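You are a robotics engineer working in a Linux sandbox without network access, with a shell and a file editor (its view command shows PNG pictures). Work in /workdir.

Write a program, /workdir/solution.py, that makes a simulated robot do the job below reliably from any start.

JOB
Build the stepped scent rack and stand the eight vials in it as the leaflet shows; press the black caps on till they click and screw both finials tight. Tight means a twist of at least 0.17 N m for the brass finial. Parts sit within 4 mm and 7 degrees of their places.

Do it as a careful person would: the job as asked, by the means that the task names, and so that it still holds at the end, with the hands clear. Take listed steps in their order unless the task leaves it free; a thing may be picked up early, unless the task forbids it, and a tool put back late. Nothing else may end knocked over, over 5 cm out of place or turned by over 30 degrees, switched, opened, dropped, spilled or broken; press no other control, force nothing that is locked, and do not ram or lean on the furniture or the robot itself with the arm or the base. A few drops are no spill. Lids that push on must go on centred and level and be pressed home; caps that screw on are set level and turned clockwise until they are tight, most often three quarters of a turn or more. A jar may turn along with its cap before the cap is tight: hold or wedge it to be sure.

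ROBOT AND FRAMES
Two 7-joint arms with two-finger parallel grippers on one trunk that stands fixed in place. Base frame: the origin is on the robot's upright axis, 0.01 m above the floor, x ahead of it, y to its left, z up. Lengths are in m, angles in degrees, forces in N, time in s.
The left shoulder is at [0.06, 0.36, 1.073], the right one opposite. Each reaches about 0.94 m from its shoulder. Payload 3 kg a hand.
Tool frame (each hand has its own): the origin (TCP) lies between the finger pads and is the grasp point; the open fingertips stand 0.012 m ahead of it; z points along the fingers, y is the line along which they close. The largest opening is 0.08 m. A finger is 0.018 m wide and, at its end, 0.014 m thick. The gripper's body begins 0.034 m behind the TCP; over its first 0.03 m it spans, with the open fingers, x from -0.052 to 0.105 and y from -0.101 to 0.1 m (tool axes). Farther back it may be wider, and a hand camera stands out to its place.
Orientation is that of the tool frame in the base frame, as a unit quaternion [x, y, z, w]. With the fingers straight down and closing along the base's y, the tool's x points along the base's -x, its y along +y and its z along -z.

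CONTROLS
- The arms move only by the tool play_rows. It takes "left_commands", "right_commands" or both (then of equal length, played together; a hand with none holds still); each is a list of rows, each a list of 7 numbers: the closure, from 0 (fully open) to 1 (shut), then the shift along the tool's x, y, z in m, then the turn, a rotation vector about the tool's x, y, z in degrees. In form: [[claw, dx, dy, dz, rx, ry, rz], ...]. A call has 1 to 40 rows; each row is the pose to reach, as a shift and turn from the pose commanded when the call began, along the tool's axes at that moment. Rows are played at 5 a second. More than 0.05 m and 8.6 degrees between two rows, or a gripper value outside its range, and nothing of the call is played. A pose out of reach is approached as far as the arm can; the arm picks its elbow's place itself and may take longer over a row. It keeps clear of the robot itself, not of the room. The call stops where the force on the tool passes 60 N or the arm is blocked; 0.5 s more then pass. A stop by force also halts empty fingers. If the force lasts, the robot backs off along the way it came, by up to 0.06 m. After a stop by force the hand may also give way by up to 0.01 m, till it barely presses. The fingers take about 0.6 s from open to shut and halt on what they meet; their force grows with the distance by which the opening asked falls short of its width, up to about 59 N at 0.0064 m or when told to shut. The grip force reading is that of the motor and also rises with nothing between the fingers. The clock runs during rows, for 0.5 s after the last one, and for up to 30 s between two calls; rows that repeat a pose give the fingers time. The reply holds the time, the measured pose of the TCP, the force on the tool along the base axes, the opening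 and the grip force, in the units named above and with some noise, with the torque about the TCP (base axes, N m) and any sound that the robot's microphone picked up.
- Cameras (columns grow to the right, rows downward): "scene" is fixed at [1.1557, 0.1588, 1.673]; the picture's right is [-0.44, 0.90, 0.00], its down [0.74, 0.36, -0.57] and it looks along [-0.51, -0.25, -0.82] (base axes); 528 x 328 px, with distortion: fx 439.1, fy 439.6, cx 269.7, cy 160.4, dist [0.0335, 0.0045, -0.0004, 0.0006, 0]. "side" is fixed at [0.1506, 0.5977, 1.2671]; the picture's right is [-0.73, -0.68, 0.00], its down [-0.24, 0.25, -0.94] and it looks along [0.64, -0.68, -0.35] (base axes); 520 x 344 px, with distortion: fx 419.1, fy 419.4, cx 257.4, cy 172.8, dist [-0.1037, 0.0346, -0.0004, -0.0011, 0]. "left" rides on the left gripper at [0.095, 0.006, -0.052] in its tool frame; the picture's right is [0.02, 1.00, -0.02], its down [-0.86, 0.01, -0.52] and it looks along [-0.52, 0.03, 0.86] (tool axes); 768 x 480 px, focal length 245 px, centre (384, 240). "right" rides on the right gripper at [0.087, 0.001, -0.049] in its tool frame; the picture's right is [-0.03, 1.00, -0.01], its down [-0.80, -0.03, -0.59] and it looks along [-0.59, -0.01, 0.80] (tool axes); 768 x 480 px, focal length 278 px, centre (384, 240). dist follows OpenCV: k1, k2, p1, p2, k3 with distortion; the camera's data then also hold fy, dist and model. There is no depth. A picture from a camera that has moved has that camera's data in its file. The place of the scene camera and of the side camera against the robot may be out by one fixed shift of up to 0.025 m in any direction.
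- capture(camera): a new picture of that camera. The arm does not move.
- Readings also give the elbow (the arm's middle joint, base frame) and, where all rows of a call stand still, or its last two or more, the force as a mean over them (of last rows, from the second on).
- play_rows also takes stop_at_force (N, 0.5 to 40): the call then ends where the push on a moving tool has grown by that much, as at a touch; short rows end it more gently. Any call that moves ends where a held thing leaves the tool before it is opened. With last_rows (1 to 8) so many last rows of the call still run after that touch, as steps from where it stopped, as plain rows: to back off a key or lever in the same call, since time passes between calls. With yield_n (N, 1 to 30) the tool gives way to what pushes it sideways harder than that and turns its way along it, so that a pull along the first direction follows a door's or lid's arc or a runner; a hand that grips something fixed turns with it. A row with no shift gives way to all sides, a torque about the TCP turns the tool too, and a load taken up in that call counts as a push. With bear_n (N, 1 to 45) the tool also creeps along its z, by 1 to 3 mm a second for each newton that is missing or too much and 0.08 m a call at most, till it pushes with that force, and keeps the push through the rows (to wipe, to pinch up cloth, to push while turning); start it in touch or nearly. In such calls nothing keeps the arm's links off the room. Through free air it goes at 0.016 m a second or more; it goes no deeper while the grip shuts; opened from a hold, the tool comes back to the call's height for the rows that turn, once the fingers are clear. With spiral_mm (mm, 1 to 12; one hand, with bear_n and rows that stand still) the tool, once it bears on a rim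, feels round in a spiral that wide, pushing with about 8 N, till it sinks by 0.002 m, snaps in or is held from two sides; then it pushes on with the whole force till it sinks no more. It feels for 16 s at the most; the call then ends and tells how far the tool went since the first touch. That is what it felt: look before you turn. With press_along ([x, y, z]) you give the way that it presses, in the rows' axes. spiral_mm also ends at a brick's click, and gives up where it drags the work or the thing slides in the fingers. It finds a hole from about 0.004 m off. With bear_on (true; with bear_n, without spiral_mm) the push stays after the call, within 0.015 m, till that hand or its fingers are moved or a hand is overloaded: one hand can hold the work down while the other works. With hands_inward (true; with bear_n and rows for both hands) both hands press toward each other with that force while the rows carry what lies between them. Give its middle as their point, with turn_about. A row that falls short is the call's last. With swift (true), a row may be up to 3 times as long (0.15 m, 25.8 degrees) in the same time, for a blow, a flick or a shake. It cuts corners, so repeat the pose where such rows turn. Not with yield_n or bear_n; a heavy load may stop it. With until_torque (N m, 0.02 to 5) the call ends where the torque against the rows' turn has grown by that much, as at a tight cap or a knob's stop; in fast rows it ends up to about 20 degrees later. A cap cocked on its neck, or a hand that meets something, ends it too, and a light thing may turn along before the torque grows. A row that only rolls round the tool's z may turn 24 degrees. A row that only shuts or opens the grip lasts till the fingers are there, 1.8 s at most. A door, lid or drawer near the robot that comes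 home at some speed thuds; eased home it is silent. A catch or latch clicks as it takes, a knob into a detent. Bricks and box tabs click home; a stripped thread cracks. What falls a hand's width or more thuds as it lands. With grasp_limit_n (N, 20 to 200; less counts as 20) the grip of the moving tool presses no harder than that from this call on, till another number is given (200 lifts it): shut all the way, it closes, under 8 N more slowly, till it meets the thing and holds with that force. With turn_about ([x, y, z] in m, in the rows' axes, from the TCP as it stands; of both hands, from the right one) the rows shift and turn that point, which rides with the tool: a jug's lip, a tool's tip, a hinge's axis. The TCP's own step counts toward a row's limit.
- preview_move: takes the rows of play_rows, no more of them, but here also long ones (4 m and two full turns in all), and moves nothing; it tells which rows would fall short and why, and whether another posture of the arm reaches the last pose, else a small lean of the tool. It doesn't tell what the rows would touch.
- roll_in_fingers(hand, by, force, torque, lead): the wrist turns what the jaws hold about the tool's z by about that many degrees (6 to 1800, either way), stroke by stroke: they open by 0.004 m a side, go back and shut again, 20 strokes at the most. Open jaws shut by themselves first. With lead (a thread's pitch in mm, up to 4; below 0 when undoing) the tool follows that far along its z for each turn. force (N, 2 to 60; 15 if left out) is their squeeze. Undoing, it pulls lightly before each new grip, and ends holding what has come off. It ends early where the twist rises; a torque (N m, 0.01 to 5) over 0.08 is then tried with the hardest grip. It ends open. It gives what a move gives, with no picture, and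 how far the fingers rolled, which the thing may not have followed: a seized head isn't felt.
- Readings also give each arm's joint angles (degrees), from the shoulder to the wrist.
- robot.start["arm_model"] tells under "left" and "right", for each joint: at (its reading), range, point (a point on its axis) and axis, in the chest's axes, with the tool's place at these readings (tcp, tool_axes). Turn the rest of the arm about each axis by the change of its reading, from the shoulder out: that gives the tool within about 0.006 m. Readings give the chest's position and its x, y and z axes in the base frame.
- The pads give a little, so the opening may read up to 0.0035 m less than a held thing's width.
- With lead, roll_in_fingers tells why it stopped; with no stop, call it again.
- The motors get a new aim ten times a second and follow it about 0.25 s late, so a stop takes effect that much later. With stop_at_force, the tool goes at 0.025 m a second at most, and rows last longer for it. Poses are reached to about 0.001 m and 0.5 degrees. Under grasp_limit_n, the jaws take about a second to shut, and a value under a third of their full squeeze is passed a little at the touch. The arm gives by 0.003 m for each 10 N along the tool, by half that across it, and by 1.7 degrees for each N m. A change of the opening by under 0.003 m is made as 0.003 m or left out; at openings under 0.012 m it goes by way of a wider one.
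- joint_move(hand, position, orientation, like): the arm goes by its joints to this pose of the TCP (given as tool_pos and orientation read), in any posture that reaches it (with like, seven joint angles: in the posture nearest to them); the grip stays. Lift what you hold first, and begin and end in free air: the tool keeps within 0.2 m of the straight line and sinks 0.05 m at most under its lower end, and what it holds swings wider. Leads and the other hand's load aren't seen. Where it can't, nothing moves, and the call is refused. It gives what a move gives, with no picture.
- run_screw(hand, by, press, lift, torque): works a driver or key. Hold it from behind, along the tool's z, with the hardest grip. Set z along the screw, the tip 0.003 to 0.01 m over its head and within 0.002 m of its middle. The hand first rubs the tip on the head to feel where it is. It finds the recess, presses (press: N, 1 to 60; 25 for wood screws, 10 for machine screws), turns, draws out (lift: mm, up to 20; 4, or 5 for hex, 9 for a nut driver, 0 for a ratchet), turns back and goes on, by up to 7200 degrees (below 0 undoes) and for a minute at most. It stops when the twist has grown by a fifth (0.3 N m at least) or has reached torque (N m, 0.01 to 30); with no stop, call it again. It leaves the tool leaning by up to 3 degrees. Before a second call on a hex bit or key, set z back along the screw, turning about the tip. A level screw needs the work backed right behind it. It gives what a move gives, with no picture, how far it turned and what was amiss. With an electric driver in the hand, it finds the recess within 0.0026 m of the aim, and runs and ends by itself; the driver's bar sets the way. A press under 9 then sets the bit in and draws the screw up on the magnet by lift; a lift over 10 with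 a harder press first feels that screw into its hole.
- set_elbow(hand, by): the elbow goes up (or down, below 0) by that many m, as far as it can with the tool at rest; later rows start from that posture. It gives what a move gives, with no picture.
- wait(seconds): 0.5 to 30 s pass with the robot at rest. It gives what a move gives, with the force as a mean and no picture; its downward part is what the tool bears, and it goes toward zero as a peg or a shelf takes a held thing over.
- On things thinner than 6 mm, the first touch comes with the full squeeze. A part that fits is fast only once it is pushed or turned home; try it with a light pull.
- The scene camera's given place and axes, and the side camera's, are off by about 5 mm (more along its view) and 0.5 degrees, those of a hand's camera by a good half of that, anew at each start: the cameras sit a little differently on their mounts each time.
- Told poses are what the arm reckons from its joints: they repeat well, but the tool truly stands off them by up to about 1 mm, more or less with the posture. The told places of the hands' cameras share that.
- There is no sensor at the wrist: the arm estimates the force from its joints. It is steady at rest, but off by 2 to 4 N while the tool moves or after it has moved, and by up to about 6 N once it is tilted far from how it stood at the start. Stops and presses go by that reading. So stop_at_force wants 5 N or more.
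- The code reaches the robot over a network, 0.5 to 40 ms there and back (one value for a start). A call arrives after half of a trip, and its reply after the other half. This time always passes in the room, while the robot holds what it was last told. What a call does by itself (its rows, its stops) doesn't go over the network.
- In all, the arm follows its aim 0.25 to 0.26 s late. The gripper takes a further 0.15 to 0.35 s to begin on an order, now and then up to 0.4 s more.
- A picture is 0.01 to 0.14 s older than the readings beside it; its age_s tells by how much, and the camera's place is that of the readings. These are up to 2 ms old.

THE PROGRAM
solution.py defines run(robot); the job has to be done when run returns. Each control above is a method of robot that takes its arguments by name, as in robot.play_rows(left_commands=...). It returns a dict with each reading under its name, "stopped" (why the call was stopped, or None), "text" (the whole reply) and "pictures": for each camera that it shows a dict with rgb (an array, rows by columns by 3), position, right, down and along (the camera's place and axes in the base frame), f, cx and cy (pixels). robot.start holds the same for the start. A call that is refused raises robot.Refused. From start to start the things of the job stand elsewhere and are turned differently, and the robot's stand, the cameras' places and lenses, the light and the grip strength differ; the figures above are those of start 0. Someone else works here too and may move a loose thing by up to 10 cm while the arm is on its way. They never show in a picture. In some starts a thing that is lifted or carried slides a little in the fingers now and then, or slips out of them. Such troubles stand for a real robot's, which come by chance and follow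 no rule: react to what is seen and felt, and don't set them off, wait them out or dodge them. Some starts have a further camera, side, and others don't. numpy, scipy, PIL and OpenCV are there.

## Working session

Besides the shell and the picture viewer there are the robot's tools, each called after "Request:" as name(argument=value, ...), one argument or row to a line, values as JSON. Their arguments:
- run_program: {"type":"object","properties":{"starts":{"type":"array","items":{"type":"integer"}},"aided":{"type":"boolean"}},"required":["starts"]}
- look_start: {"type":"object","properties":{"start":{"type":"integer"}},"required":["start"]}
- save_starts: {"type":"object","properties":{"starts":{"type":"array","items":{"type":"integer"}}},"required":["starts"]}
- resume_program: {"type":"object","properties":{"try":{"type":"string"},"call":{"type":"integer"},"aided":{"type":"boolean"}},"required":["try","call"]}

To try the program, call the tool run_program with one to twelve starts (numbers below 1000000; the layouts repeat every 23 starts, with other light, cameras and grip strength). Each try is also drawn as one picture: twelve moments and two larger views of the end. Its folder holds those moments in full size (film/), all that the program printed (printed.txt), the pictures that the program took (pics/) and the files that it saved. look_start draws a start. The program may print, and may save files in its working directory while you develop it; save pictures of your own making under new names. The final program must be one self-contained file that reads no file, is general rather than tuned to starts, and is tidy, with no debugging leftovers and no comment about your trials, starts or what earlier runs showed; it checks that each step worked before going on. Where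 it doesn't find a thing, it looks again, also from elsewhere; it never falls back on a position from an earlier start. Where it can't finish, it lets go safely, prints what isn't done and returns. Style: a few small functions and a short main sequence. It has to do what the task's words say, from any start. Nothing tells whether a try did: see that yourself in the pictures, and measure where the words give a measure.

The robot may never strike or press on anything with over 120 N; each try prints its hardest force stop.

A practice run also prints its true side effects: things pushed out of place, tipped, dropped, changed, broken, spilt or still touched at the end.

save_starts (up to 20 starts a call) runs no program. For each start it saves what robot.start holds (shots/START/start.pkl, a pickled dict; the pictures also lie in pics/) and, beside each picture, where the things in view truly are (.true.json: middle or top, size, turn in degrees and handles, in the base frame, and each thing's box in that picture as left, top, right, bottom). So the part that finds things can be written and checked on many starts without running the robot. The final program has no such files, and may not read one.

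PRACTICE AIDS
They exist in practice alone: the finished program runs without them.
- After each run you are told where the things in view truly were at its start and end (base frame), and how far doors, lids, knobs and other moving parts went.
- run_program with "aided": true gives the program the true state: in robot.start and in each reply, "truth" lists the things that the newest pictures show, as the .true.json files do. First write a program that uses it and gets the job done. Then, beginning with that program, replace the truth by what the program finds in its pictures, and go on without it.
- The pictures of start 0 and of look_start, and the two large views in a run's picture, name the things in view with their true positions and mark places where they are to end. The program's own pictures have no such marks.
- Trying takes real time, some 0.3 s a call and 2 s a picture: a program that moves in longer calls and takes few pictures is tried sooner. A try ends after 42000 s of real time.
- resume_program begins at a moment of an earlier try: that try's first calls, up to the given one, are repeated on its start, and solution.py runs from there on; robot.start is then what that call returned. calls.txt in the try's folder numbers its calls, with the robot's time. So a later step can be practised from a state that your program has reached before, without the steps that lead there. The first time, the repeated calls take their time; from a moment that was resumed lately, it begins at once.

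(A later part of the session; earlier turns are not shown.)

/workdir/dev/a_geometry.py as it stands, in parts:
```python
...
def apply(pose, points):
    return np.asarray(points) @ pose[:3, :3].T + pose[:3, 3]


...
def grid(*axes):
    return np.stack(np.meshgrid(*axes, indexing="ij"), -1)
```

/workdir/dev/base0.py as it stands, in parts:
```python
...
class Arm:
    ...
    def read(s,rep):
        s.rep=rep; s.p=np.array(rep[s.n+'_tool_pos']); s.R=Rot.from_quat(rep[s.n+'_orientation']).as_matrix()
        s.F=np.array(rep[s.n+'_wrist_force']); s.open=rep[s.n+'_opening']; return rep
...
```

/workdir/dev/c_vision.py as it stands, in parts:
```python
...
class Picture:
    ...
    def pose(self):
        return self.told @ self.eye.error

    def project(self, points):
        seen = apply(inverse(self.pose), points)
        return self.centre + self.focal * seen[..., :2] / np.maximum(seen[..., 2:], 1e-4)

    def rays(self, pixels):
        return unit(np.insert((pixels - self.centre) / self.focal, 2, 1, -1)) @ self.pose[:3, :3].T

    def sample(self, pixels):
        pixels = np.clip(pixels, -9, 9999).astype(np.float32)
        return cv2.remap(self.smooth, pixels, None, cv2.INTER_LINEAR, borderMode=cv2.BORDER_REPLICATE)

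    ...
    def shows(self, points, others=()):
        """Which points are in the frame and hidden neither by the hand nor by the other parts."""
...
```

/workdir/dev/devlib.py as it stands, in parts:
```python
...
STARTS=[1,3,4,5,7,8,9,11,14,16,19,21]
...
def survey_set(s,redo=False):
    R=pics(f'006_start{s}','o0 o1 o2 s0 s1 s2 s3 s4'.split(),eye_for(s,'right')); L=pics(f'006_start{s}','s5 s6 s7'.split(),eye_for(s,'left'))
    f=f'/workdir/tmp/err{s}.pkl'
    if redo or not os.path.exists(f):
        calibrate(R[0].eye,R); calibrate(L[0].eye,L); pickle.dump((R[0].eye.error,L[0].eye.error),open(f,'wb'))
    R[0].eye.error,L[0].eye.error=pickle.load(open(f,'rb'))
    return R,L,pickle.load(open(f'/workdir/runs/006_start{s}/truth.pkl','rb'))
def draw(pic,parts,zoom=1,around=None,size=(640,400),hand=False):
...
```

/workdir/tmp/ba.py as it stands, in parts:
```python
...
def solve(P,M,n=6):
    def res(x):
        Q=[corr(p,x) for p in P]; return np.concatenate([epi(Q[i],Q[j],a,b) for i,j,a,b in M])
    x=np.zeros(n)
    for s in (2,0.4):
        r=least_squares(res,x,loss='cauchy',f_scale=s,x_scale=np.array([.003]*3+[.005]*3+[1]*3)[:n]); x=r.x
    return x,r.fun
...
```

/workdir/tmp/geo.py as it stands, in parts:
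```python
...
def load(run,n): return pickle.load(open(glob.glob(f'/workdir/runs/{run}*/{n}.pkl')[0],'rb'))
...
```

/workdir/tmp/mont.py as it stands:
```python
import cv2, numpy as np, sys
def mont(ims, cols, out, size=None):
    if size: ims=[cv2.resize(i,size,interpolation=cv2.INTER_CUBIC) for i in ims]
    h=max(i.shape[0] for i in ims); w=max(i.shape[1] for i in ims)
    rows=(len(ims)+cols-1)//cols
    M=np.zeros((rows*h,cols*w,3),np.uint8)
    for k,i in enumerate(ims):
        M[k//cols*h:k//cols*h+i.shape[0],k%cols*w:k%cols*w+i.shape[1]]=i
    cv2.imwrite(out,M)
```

```bash
cd /workdir && cat dev/c_vision.py dev/devlib.py dev/base0.py
```

```text
# ---------------------------------------------------------------- pictures

class Eye:
    """What is known of a hand's camera: its mount, the error of the mount, and how it shows the grey mat."""

    def __init__(self, mount):
        self.mount, self.error, self.grey = mount, np.eye(4), np.log([110.0, 103.0, 100.0])


def told_pose(shot):
    left, _, right = np.linalg.svd(np.stack([shot["right"], shot["down"], shot["along"]], 1))
    return rigid(left @ right, shot["position"])


class Picture:
    def __init__(self, shot, eye, opening):
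        self.rgb, self.eye, self.hand = np.asarray(shot["rgb"], np.uint8), eye, hand_shape(opening)
        self.smooth = cv2.GaussianBlur(self.rgb.astype(np.float32), (0, 0), 0.6)
        self.focal, self.centre = shot["f"], np.array([shot["cx"], shot["cy"]]) - 0.5
        self.told = told_pose(shot)
        self.tool = self.told @ inverse(eye.mount)

    @property
    def pose(self):
        return self.told @ self.eye.error

    def project(self, points):
        seen = apply(inverse(self.pose), points)
        return self.centre + self.focal * seen[..., :2] / np.maximum(seen[..., 2:], 1e-4)

    def rays(self, pixels):
        return unit(np.insert((pixels - self.centre) / self.focal, 2, 1, -1)) @ self.pose[:3, :3].T

    def sample(self, pixels):
        pixels = np.clip(pixels, -9, 9999).astype(np.float32)
        return cv2.remap(self.smooth, pixels, None, cv2.INTER_LINEAR, borderMode=cv2.BORDER_REPLICATE)

    def tint(self, points):
        """Brightness, red over green and green over blue, as logarithms against the mat."""
        light = np.log(self.sample(self.project(points)) + 12) - self.eye.grey
        return light @ np.array([[0.4, 1, 0], [0.4, -1, 1], [0.2, 0, -1]])

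    def frames(self, points):
        return (abs(self.project(points) - self.centre) < self.centre - 3).all(-1)

    def shows(self, points, others=()):
        """Which points are in the frame and hidden neither by the hand nor by the other parts."""
        clear, eye = self.frames(points), self.pose[:3, 3]
        for shape, pose in [(self.hand, self.tool), *((part.shape, part.pose) for part in others)]:
            back = inverse(pose)
            local, local_eye = apply(back, points), apply(back, eye)
            low, high = shape.boxes[:, 0].min(0), shape.boxes[:, 1].max(0)
            aside = length(np.cross(unit(local - local_eye), (low + high) / 2 - local_eye))
            near = clear & (aside < length(high - low) / 2 + MM)
            clear[near] = ~shape.hides(local[near], local_eye, 0.7 * MM)
        return clear

    def edges(self, pixels, normals, span):
        """Offsets and strengths (0 to 1) of the strongest edges within span pixels along each normal."""
        steps = np.arange(-span - 1, span + 1.1, 0.5)
        line = pixels[:, None] + steps[:, None] * normals[:, None]
        colour = sum(self.sample(line + k * normals[:, None, ::-1] * (1, -1)) for k in (-1.2, 0, 1.2)) / 3
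        slope = length(colour[:, 2:] - colour[:, :-2])
        before, here, after = slope[:, :-2], slope[:, 1:-1], slope[:, 2:]
        contrast = here / (length(colour[:, 2:-2]) + 50) * ((here >= before) & (here > after))
        offsets = steps[2:-2] + np.clip(0.25 * (after - before) / (2 * here - before - after + 1e-6), -0.5, 0.5)
        best = np.argsort(-contrast, 1)[:, :5]
        contrast = np.take_along_axis(contrast, best, 1)
        return np.take_along_axis(offsets, best, 1), contrast ** 2 / (contrast ** 2 + 0.045 ** 2)


def edge_evidence(picture, points, tangents, pivot, play, widest):
    """The edges near an outline, and how far its points move in the picture for each unit of play."""
    pixels = picture.project(points)
    normals = unit(picture.project(points + 1e-4 * tangents) - pixels)[:, ::-1] * (1, -1)
    lever, axes = points - pivot[:3, 3], pivot[:3, :3].T
    moves = [*axes, *(np.cross(axis, lever) for axis in axes), lever]
    rates = np.stack([((picture.project(points + 1e-5 * m) - pixels) * normals).sum(1) / 1e-5 for m in moves], 1) * play
    span = round(min(widest, 3 + 2.2 * np.percentile(length(rates), 80)))
    return (rates, *picture.edges(pixels, normals, span))


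def best_step(evidence, starts):
    """The step, in units of play, that lays the outline on the edges, and the share of it that finds an edge."""
    rates, offsets, strengths = (np.concatenate(column).astype(np.float32) for column in zip(*evidence))
    steps = np.random.default_rng(0).normal(size=(starts, 7)).astype(np.float32) * (np.arange(starts) > 0)[:, None]
    coarsest = max(1.5, 0.35 * np.median(length(rates))) if starts > 1 else 1.3
    for blur in np.geomspace(coarsest, 0.8, 9).tolist():
        miss = offsets - (steps @ rates.T)[..., None]
        match = strengths * np.exp(-0.5 * (miss / blur) ** 2)
        share = match / (match.sum(2, keepdims=True) + 0.25) * min(1.0, 150 / len(rates)) / blur ** 2
        stiffness = (rates.T * share.sum(2)[:, None]) @ rates + np.eye(7, dtype=np.float32)
        steps = steps + np.linalg.solve(stiffness, ((share * miss).sum(2) @ rates - steps)[..., None])[..., 0]
    support = match.max(2).mean(1)
    best = np.argmax(support - 0.004 * (steps ** 2).sum(1))
    return steps[best].astype(float), float(support[best])


def play_of(shift, turn=0.0, growth=0.0):
    """How far a fit may shift (mm), turn (degrees) and grow a part."""
    return np.r_[np.ones(3) * shift * MM, np.ones(3) * np.radians(turn), growth]


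def fit(part, pictures, play, others=(), pivot=None, near=None):
    """Moves the part till its outline lies on the pictures' edges; returns the share of it that does."""
    others = [other for other in others if other is not part]
    for starts, widest in ((40, 40), (1, 4)):
        centre = pose_at(part.middle, yaw_of(part.pose)) if pivot is None else pivot
        evidence = []
        for picture in pictures:
            points, tangents = part.shape.outline(apply(inverse(part.pose), picture.pose[:3, 3]))
            points, tangents = apply(part.pose, points), tangents @ part.pose[:3, :3].T
            seen = picture.shows(points, others) & (near is None or length(points - near[0]) < near[1])
            seen = np.flatnonzero(seen)[::1 + (starts > 1) * (seen.sum() * len(pictures) // 600)]
            if len(seen) > 11:
                evidence.append(edge_evidence(picture, points[seen], tangents[seen], centre, play, widest))
        if not evidence:
            return 0.0
        step, support = best_step(evidence, starts)
        part.pose = centre @ twist(step * play) @ inverse(centre) @ part.pose
        if play[6]:
            part.shape = shape_of(part.kind, part.shape.scale * (1 + step[6] * play[6]))
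    return support


def shared_features(pictures):
    """For pairs of pictures, the pixels at which both show the same spots."""
    sift, pairs = cv2.SIFT_create(1200), []
    found = [(p, *sift.detectAndCompute(cv2.cvtColor(p.rgb, cv2.COLOR_RGB2GRAY), None)) for p in pictures]
    for (first, spots, looks), (second, other_spots, other_looks) in itertools.combinations(found, 2):
        matches = [a for a, b in cv2.BFMatcher().knnMatch(looks, other_looks, k=2) if a.distance < 0.75 * b.distance]
        here = np.reshape([spots[m.queryIdx].pt for m in matches], (-1, 2)) - 0.25
        there = np.reshape([other_spots[m.trainIdx].pt for m in matches], (-1, 2)) - 0.25
        sound = (abs(ray_miss(first, here, second, there)) < 8) & (length(here - there) > 4)
        pairs.append((first, here[sound], second, there[sound]))
    return pairs


def ray_miss(first, here, second, there):
    """By how many pixels the rays through matching pixels fail to meet."""
    baseline, a, b = second.pose[:3, 3] - first.pose[:3, 3], first.rays(here), second.rays(there)
    across = np.cross(baseline, a)
    return first.focal * (across * b).sum(1) / (np.hypot(length(across), length(np.cross(baseline, b))) + 1e-9)


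def calibrate(eye, pictures):
    """Finds the camera's true mount: its place from the fingers it sees, its aim from the room."""
    pairs, play = shared_features(pictures), play_of(3.0)
    for starts in (40, 1, 1):
        evidence = [edge_evidence(p, apply(p.tool, p.hand.creases[:, 0]), p.hand.creases[:, 1] @ p.tool[:3, :3].T,
                                  p.tool, play, max(4, starts)) for p in pictures]
        placed = inverse(twist(best_step(evidence, starts)[0] * play)) @ eye.mount @ eye.error

        def misses(turn):
            eye.error = inverse(eye.mount) @ twist(np.r_[0, 0, 0, turn]) @ placed
            return np.concatenate([turn * 100, *(ray_miss(*pair) for pair in pairs)])
        misses(least_squares(misses, np.zeros(3), loss="cauchy", f_scale=0.6, x_scale=0.005).x)


class Part:
    def __init__(self, kind, colour, pose, scale):
        self.kind, self.colour, self.pose, self.shape = kind, colour, pose, shape_of(kind, scale)
        self.name = f"{colour} {kind}"

    @property
    def middle(self):
        return apply(self.pose, Z * self.shape.boxes[:, 1, 2].max() / 2)

    def at(self, x=0.0, y=0.0, z=0.0):
        """The pose of a spot of the part, given in the mm of its shape."""
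        return self.pose @ pose_at(np.array([x, y, z]) * self.shape.size)


import glob,pickle,sys,json,os,time
sys.path.insert(0,'/workdir/tmp')
from mont import mont
for f in sorted(glob.glob('/workdir/dev/[a-z]_*.py')): exec(compile(open(f).read(),f,'exec'))
np.set_printoptions(precision=4,suppress=True,linewidth=170)
STARTS=[1,3,4,5,7,8,9,11,14,16,19,21]
def eye_for(s,h):
    st=pickle.load(open(f'/workdir/shots/{s}/start.pkl','rb'))
    T=rigid(Rotation.from_quat(st[h+'_orientation']).as_matrix(),st[h+'_tool_pos'])
    return Eye(inverse(T)@told_pose(st['pictures'][h]))
def pics(d,names,eye):
    out=[]
    for n in names:
        p=pickle.load(open(f'/workdir/runs/{d}/{n}.pkl','rb')); out.append(Picture(p,eye,p['open']))
    return out
def survey_set(s,redo=False):
    R=pics(f'006_start{s}','o0 o1 o2 s0 s1 s2 s3 s4'.split(),eye_for(s,'right')); L=pics(f'006_start{s}','s5 s6 s7'.split(),eye_for(s,'left'))
    f=f'/workdir/tmp/err{s}.pkl'
    if redo or not os.path.exists(f):
        calibrate(R[0].eye,R); calibrate(L[0].eye,L); pickle.dump((R[0].eye.error,L[0].eye.error),open(f,'wb'))
    R[0].eye.error,L[0].eye.error=pickle.load(open(f,'rb'))
    return R,L,pickle.load(open(f'/workdir/runs/006_start{s}/truth.pkl','rb'))
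def draw(pic,parts,zoom=1,around=None,size=(640,400),hand=False):
    c=pic.centre if around is None else pic.project(np.array(around))
    A=np.array([[-zoom,0,size[0]/2+zoom*c[0]],[0,-zoom,size[1]/2+zoom*c[1]]],float)
    im=cv2.warpAffine(pic.rgb[...,::-1].copy(),A,size,flags=cv2.INTER_CUBIC)
    P=[apply(pic.tool,pic.hand.creases[:,0])] if hand else []
    for part in parts:
        p=apply(part.pose,part.shape.outline(apply(inverse(part.pose),pic.pose[:3,3]))[0]); P.append(p[pic.shows(p,[o for o in parts if o is not part])])
    for p in P:
        for u in pic.project(p)@A[:,:2].T+A[:,2]:
            if abs(u).max()<5000: cv2.circle(im,tuple(int(round(k*8)) for k in u),6 if zoom>1.5 else 3,(0,255,0),-1,cv2.LINE_AA,3)
    return im
import numpy as np, cv2, time, pickle
from scipy.spatial.transform import Rotation as Rot
def frame(yaw=0.0, lean=0.0, roll=0.0):
    """yaw: heading away from the camera side; lean>0: fingers point along that heading."""
    down=np.diag([-1.,1.,-1.])
    return Rot.from_euler('ZYX',[yaw,-lean,roll],degrees=True).as_matrix()@down
class Arm:
    def __init__(s,robot,name):
        s.r=robot; s.n=name; s.read(robot.start); s.claw=1-min(s.open,0.08)/0.08
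    def read(s,rep):
        s.rep=rep; s.p=np.array(rep[s.n+'_tool_pos']); s.R=Rot.from_quat(rep[s.n+'_orientation']).as_matrix()
        s.F=np.array(rep[s.n+'_wrist_force']); s.open=rep[s.n+'_opening']; return rep
    def play(s,rows,**k):
        t=time.time()
        rep=s.read(s.r.play_rows(**{s.n+'_commands':[list(map(float,r)) for r in rows]},**k))
        if rep['stopped']: print('stopped',rep['stopped'])
        return rep
    def go(s,p=None,R=None,step=0.04,turn=8,**k):
        p=s.p if p is None else np.array(p); R=s.R if R is None else R
        d=s.R.T@(p-s.p); w=Rot.from_matrix(s.R.T@R).as_rotvec(degrees=True)
        n=int(max(np.linalg.norm(d)/step,np.linalg.norm(w)/turn))+1
        return s.play([[s.claw,*(d*(i+1)/n),*(w*(i+1)/n)] for i in range(n)],**k)
    def grip(s,w,**k):
        s.claw=1-w/0.08
        return s.play([[s.claw,0,0,0,0,0,0]],**k)
    def pic(s,name=None,cam=None):
        rep=s.r.capture(camera=cam or s.n); s.cap=rep; p=dict(rep['pictures'][cam or s.n]); p['tp']=s.p; p['tR']=s.R; p['open']=s.open; p['truth']=rep.get('truth')
        if name: pickle.dump(p,open(name+'.pkl','wb'))
        return p
```

View /workdir/start0/pics/000_scene.png

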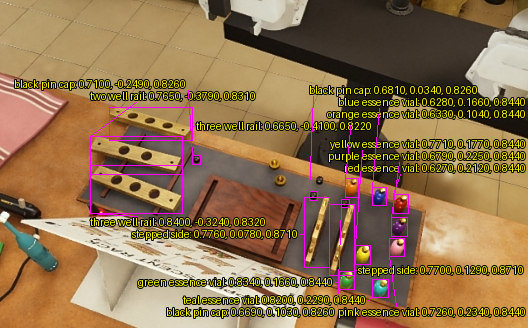

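```bash
cd /workdir && cat solution.py | head -80; python -c "
import json
d=json.load(open('shots/0/pics/000_scene.true.json')) if __import__('os').path.exists('shots/0/pics/000_scene.true.json') else None
print(d)
"; ls shots/0 shots/0/*
```

```text
import numpy as np, cv2, time, pickle
from scipy.spatial.transform import Rotation as Rot
def frame(yaw=0.0, lean=0.0, roll=0.0):
    """yaw: heading away from the camera side; lean>0: fingers point along that heading."""
    down=np.diag([-1.,1.,-1.])
    return Rot.from_euler('ZYX',[yaw,-lean,roll],degrees=True).as_matrix()@down
class Arm:
    def __init__(s,robot,name):
        s.r=robot; s.n=name; s.read(robot.start); s.claw=1-min(s.open,0.08)/0.08
    def read(s,rep):
        s.rep=rep; s.p=np.array(rep[s.n+'_tool_pos']); s.R=Rot.from_quat(rep[s.n+'_orientation']).as_matrix()
        s.F=np.array(rep[s.n+'_wrist_force']); s.open=rep[s.n+'_opening']; return rep
    def play(s,rows,**k):
        t=time.time()
        rep=s.read(s.r.play_rows(**{s.n+'_commands':[list(map(float,r)) for r in rows]},**k))
        if rep['stopped']: print('stopped',rep['stopped'])
        return rep
    def go(s,p=None,R=None,step=0.04,turn=8,**k):
        p=s.p if p is None else np.array(p); R=s.R if R is None else R
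        d=s.R.T@(p-s.p); w=Rot.from_matrix(s.R.T@R).as_rotvec(degrees=True)
        n=int(max(np.linalg.norm(d)/step,np.linalg.norm(w)/turn))+1
        return s.play([[s.claw,*(d*(i+1)/n),*(w*(i+1)/n)] for i in range(n)],**k)
    def grip(s,w,**k):
        s.claw=1-w/0.08
        return s.play([[s.claw,0,0,0,0,0,0]],**k)
    def pic(s,name=None,cam=None):
        rep=s.r.capture(camera=cam or s.n); s.cap=rep; p=dict(rep['pictures'][cam or s.n]); p['tp']=s.p; p['tR']=s.R; p['open']=s.open; p['truth']=rep.get('truth')
        if name: pickle.dump(p,open(name+'.pkl','wb'))
        return p
def reach(n,p,R):
    d=R.T@(np.array([0.06,0.36 if n=='left' else -0.36,1.073])-(p-0.207*R[:,2]))
    return np.hypot(d[2],np.hypot(d[0],d[1])-0.088)
def run(robot):
    L=Arm(robot,'left'); R=Arm(robot,'right')
    T=robot.start['truth']; pickle.dump(T,open('truth.pkl','wb'))
    sd=[t for t in T if 'side' in t['name']]; z=sd[0]['foot_top_z'][0]
    rl=[t for t in T if 'rail' in t['name']]
    cy=0.45*np.mean([t['centre'][1] for t in rl])+0.55*np.mean([t['centre'][1] for t in sd]); a=np.degrees(np.arctan2(cy+0.22,1.7))
    cx=np.mean([t['centre'][0] for t in sd])+0.2*np.radians(a)
    B=Rot.from_euler('z',a,degrees=True).as_matrix(); O=np.array([cx,cy,z])
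    L.go([0.45,0.45,1.15],frame(0,0))
    for k,(p,y,l) in enumerate([([0.62,-0.35,1.15],10,-5),([0.62,-0.05,1.15],-10,-5),([0.70,-0.2,1.17],0,-15)]):
        R.go(p,frame(y,l)); R.pic('o%d'%k)
    k=0
    for A,p,y,l in [(R,(-.10,-.25,.20),0,-10),(R,(-.05,-.15,.20),-60,-15),(R,(0.01,-.12,.14),0,25),(R,(-.11,0,.19),0,-10),(R,(-.10,.08,.20),70,0),(None,0,0,0),(L,(-.11,.15,.21),0,-10),(L,(-.10,.30,.20),0,-10),(L,(-.06,.30,.21),-80,-5)]:
        if A is None: R.go([0.45,-0.5,1.15],frame(0,0)); continue
        p=O+B@p; F=frame(y+a,l); S=np.array([0.06,0.36 if A is L else -0.36,p[2]])
        while reach(A.n,p,F)>0.70: p=p+0.01*(S-p)
        A.go(p,F); A.pic('s%d'%k); k+=1
{'time_s': 0.0, 'things': [{'name': 'stepped side', 'centre': [0.776, 0.078, 0.871], 'size': [0.01, 0.119, 0.106], 'yaw': 96.0, 'tilt': 0, 'foot_top_z': [0.818, 0.924], 'box': [304, 197, 329, 267]}, {'name': 'stepped side', 'centre': [0.77, 0.129, 0.871], 'size': [0.01, 0.119, 0.106], 'yaw': 96.0, 'tilt': 0, 'foot_top_z': [0.818, 0.924], 'box': [329, 204, 354, 275]}, {'name': 'three well rail', 'centre': [0.84, -0.324, 0.832], 'size': [0.208, 0.037, 0.014], 'yaw': 94.0, 'tilt': 0, 'foot_top_z': [0.825, 0.839], 'box': [90, 165, 182, 213]}, {'name': 'red essence vial', 'centre': [0.627, 0.212, 0.844], 'size': [0.024, 0.024, 0.051], 'yaw': -22.0, 'tilt': 0, 'foot_top_z': [0.818, 0.87], 'box': [393, 194, 408, 213]}, {'name': 'teal essence vial', 'centre': [0.82, 0.229, 0.844], 'size': [0.024, 0.024, 0.051], 'yaw': 35.0, 'tilt': 0, 'foot_top_z': [0.818, 0.87], 'box': [372, 279, 388, 297]}, {'name': 'pink essence vial', 'centre': [0.726, 0.234, 0.844], 'size': [0.024, 0.024, 0.051], 'yaw': 70.0, 'tilt': 0, 'foot_top_z': [0.818, 0.87], 'box': [389, 238, 404, 256]}, {'name': 'three well rail', 'centre': [0.665, -0.41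, 0.822], 'size': [0.208, 0.037, 0.014], 'yaw': -83.0, 'tilt': 16, 'foot_top_z': [0.81, 0.834], 'box': [109, 107, 192, 140]}, {'name': 'green essence vial', 'centre': [0.834, 0.166, 0.844], 'size': [0.024, 0.024, 0.051], 'yaw': -101.0, 'tilt': 0, 'foot_top_z': [0.818, 0.87], 'box': [339, 271, 354, 289]}, {'name': 'purple essence vial', 'centre': [0.679, 0.225, 0.844], 'size': [0.024, 0.024, 0.051], 'yaw': -112.0, 'tilt': 0, 'foot_top_z': [0.818, 0.87], 'box': [391, 217, 407, 236]}, {'name': 'yellow essence vial', 'centre': [0.771, 0.177, 0.844], 'size': [0.024, 0.024, 0.051], 'yaw': 162.0, 'tilt': 0, 'foot_top_z': [0.818, 0.87], 'box': [355, 245, 370, 264]}, {'name': 'two well rail', 'centre': [0.765, -0.379, 0.831], 'size': [0.208, 0.037, 0.014], 'yaw': 101.0, 'tilt': 3, 'foot_top_z': [0.818, 0.844], 'box': [90, 136, 182, 174]}, {'name': 'orange essence vial', 'centre': [0.633, 0.104, 0.844], 'size': [0.024, 0.024, 0.051], 'yaw': 163.0, 'tilt': 0, 'foot_top_z': [0.818, 0.87], 'box': [345, 178, 358, 197]}, {'name': 'blue essence vial', 'centre': [0.628, 0.166, 0.844], 'size': [0.024, 0.024, 0.051], 'yaw': -63.0, 'tilt': 0, 'foot_top_z': [0.818, 0.87], 'box': [372, 187, 386, 205]}, {'name': 'black pin cap', 'centre': [0.681, 0.034, 0.826], 'size': [0.016, 0.016, 0.015], 'yaw': -66.0, 'tilt': 0, 'foot_top_z': [0.818, 0.833], 'box': [309, 191, 317, 200]}, {'name': 'black pin cap', 'centre': [0.669, 0.103, 0.826], 'size': [0.016, 0.016, 0.015], 'yaw': 158.0, 'tilt': 0, 'foot_top_z': [0.818, 0.833], 'box': [341, 199, 349, 207]}, {'name': 'black pin cap', 'centre': [0.71, -0.249, 0.826], 'size': [0.016, 0.016, 0.015], 'yaw': 172.0, 'tilt': 0, 'foot_top_z': [0.818, 0.833], 'box': [192, 155, 200, 164]}]}
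shots/0/start.pkl

shots/0:
pics
start.pkl

shots/0/pics:
000_left.json
000_left.png
000_left.true.json
000_right.json
000_right.png
000_right.true.json
000_scene.json
000_scene.png
000_scene.true.json
000_side.json
000_side.png
000_side.true.json
```

```bash
cd /workdir && cat tmp/mont.py && cat > dev/t5.py <<'E'
exec(open('/workdir/dev/devlib.py').read())
s=int(sys.argv[1])
R,L,T=survey_set(s)
ims=[draw(p,[],0.66,size=(507,317)) for p in R+L]
rows=[np.hstack((ims+[ims[0]*0])[i:i+3]) for i in range(0,12,3)]
cv2.imwrite('/workdir/tmp/m1.png',np.vstack(rows))
E
python dev/t5.py 3
```

```text
import cv2, numpy as np, sys
def mont(ims, cols, out, size=None):
    if size: ims=[cv2.resize(i,size,interpolation=cv2.INTER_CUBIC) for i in ims]
    h=max(i.shape[0] for i in ims); w=max(i.shape[1] for i in ims)
    rows=(len(ims)+cols-1)//cols
    M=np.zeros((rows*h,cols*w,3),np.uint8)
    for k,i in enumerate(ims):
        M[k//cols*h:k//cols*h+i.shape[0],k%cols*w:k%cols*w+i.shape[1]]=i
    cv2.imwrite(out,M)
```

View /workdir/tmp/m1.png

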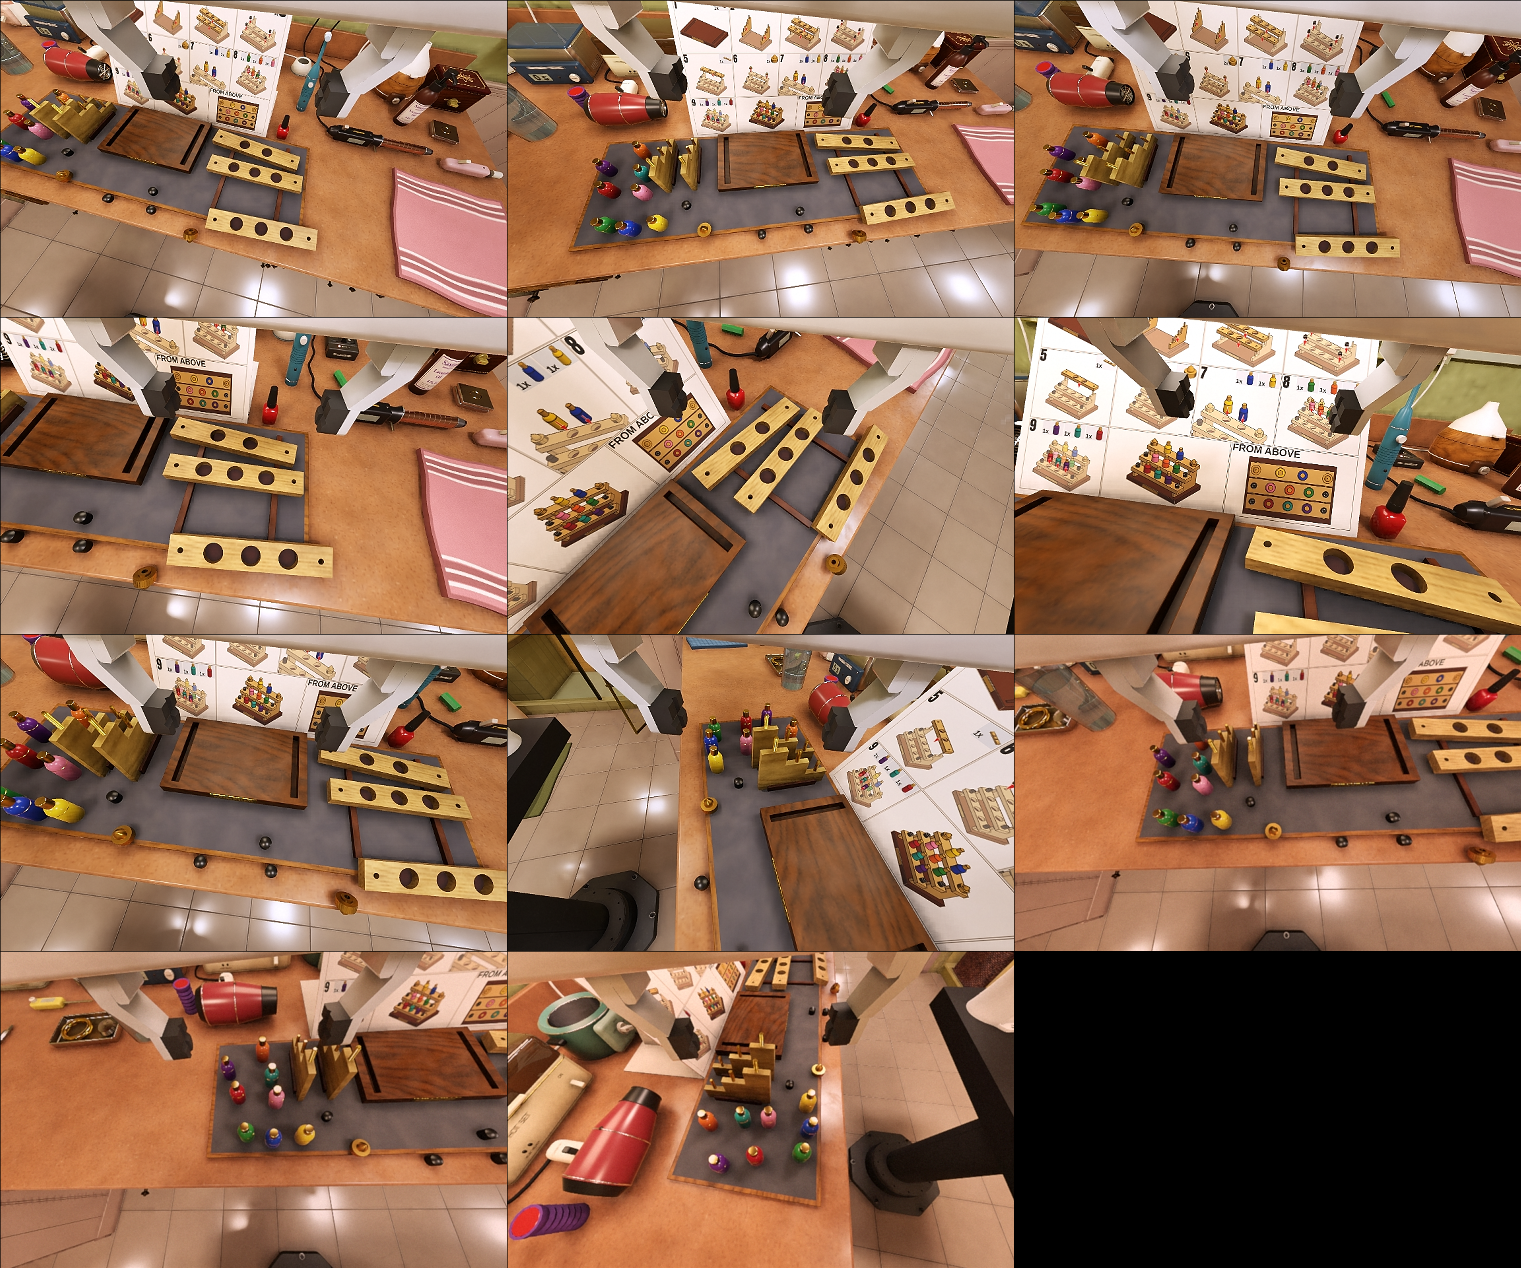

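```bash
cd /workdir && cat > dev/t6.py <<'E'
exec(open('/workdir/dev/devlib.py').read())
R,L,T=survey_set(3)
def tri(obs):
    A=np.zeros((3,3));b=np.zeros(3)
    for p,u in obs:
        u=p.centre-(np.array(u)-np.array([507,317])/2)/0.66
        d=p.rays(u);M=np.eye(3)-np.outer(d,d);A+=M;b+=M@p.pose[:3,3]
    return np.linalg.solve(A,b)
c=tri([(R[3],(146,577-317)),(R[4],(836-507,564-317)),(R[6],(345,902-634))]);print(c)
ims=[draw(p,[],5,c,size=(300,300)) for p in (R[1],R[3],R[4],R[6],L[0])]
R,L,T=survey_set(19)
ims2=[draw(p,[],0.65,size=(500,300)) for p in (R[3],R[6],L[0])]
cv2.imwrite('/workdir/tmp/m1.png',np.vstack([np.hstack(ims),np.hstack(ims2)]))
E
python dev/t6.py
```

```text
[ 0.567  -0.2641  0.8382]
```

View /workdir/tmp/m1.png

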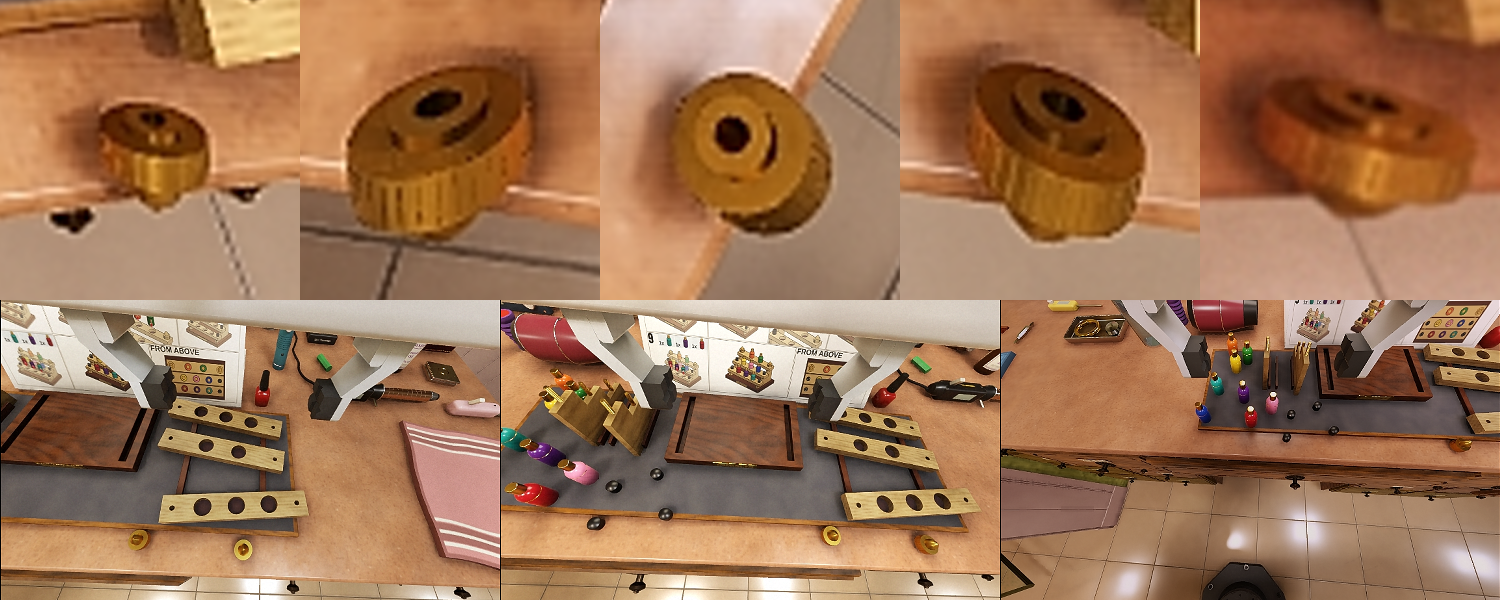

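```bash
cd /workdir && cat > dev/t7.py <<'E'
exec(open('/workdir/dev/devlib.py').read())
# mat grey vs picture statistics
for s in STARTS:
    R,L,T=survey_set(s)
    B,sc=pickle.load(open(f'/workdir/tmp/base{s}.pkl','rb'))
    pts=apply(B,grid(np.linspace(-140,-80,8),np.linspace(-170,340,40),[0])[:,:,0]*sc*MM)
    for P in (R,L):
        out=[]
        for p in P:
            ok=p.shows(pts.reshape(-1,3))
            if ok.sum()>40: out.append(np.median(p.sample(p.project(pts)).reshape(-1,3)[ok],0))
        out=np.array(out); g=np.log(np.median(out,0)+12)
        m=np.log(np.concatenate([p.rgb[::8,::8].reshape(-1,3) for p in P[:3]])+12.)
        print(s,np.exp(g).round(),out[:,1].round(),(g-np.median(m,0)).round(2),(g-np.percentile(m,97,axis=0)).round(2))
E
python dev/t7.py
```

```text
1 [109.  98.  85.] [82. 86. 83. 82. 93. 88. 88.] [-0.54 -0.35  0.02] [-0.84 -0.91 -0.89]
1 [87. 76. 70.] [64. 71. 64.] [-0.67 -0.5  -0.17] [-1.01 -1.08 -1.09]
3 [118. 104. 102.] [88. 99. 83. 93. 97. 92. 88.] [-0.43 -0.24  0.04] [-0.81 -0.87 -0.87]
3 [117.  93.  84.] [81. 81. 91.] [-0.47 -0.28 -0.02] [-0.78 -0.82 -0.81]
4 [111. 103.  89.] [83. 92. 86. 83. 92. 91. 93.] [-0.45 -0.3   0.01] [-0.74 -0.79 -0.8 ]
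4 [117. 104.  94.] [91. 92. 95.] [-0.46 -0.2   0.12] [-0.71 -0.76 -0.73]
5 [115. 100.  93.] [83. 85. 95. 88. 94. 86. 92.] [-0.53 -0.39 -0.16] [-0.82 -0.87 -0.88]
5 [136. 118.  98.] [106. 100. 111.] [-0.51 -0.3   0.05] [-0.67 -0.79 -0.79]
7 [99. 95. 83.] [79. 91. 81. 74. 91. 86. 83.] [-0.58 -0.42 -0.13] [-0.91 -0.94 -0.95]
7 [119. 103.  97.] [88. 98. 91.] [-0.47 -0.28  0.07] [-0.79 -0.83 -0.84]
8 [127. 113.  99.] [105.  95. 104. 100. 105. 100. 101.] [-0.37 -0.3  -0.08] [-0.63 -0.72 -0.74]
8 [111.  99.  90.] [85. 87. 93.] [-0.41 -0.32 -0.03] [-0.66 -0.74 -0.77]
9 [122. 106.  96.] [106.  98.  94.  85.  91. 101.  94.] [-0.47 -0.28  0.09] [-0.76 -0.81 -0.82]
9 [113. 101.  87.] [84. 94. 89.] [-0.5  -0.3   0.08] [-0.74 -0.79 -0.8 ]
11 [112.  97.  96.] [76. 90. 86. 85. 87. 85. 80.] [-0.54 -0.4  -0.13] [-0.84 -0.92 -0.92]
11 [80. 74. 69.] [62. 60. 62.] [-0.55 -0.37 -0.01] [-0.83 -0.87 -0.86]
14 [91. 85. 76.] [73. 77. 72. 70. 81. 77. 69.] [-0.44 -0.2   0.05] [-0.77 -0.82 -0.81]
14 [85. 78. 67.] [66. 64. 70.] [-0.63 -0.34 -0.11] [-0.91 -0.95 -0.96]
16 [136. 111. 104.] [ 86.  95.  99.  94. 103. 108. 106.] [-0.36 -0.24 -0.04] [-0.62 -0.69 -0.71]
16 [136. 126. 121.] [101. 122. 114.] [-0.32 -0.2  -0.  ] [-0.58 -0.61 -0.65]
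19 [112. 104. 101.] [86. 85. 92. 93. 92. 98. 91.] [-0.53 -0.35 -0.04] [-0.79 -0.83 -0.83]
19 [95. 81. 80.] [65. 69. 69.] [-0.52 -0.36 -0.08] [-0.83 -0.9  -0.89]
21 [133. 121. 108.] [103. 109. 102. 112. 110.  97. 111.] [-0.33 -0.16  0.13] [-0.64 -0.72 -0.73]
21 [133. 120. 118.] [ 90. 108. 112.] [-0.34 -0.17  0.15] [-0.62 -0.67 -0.64]
```

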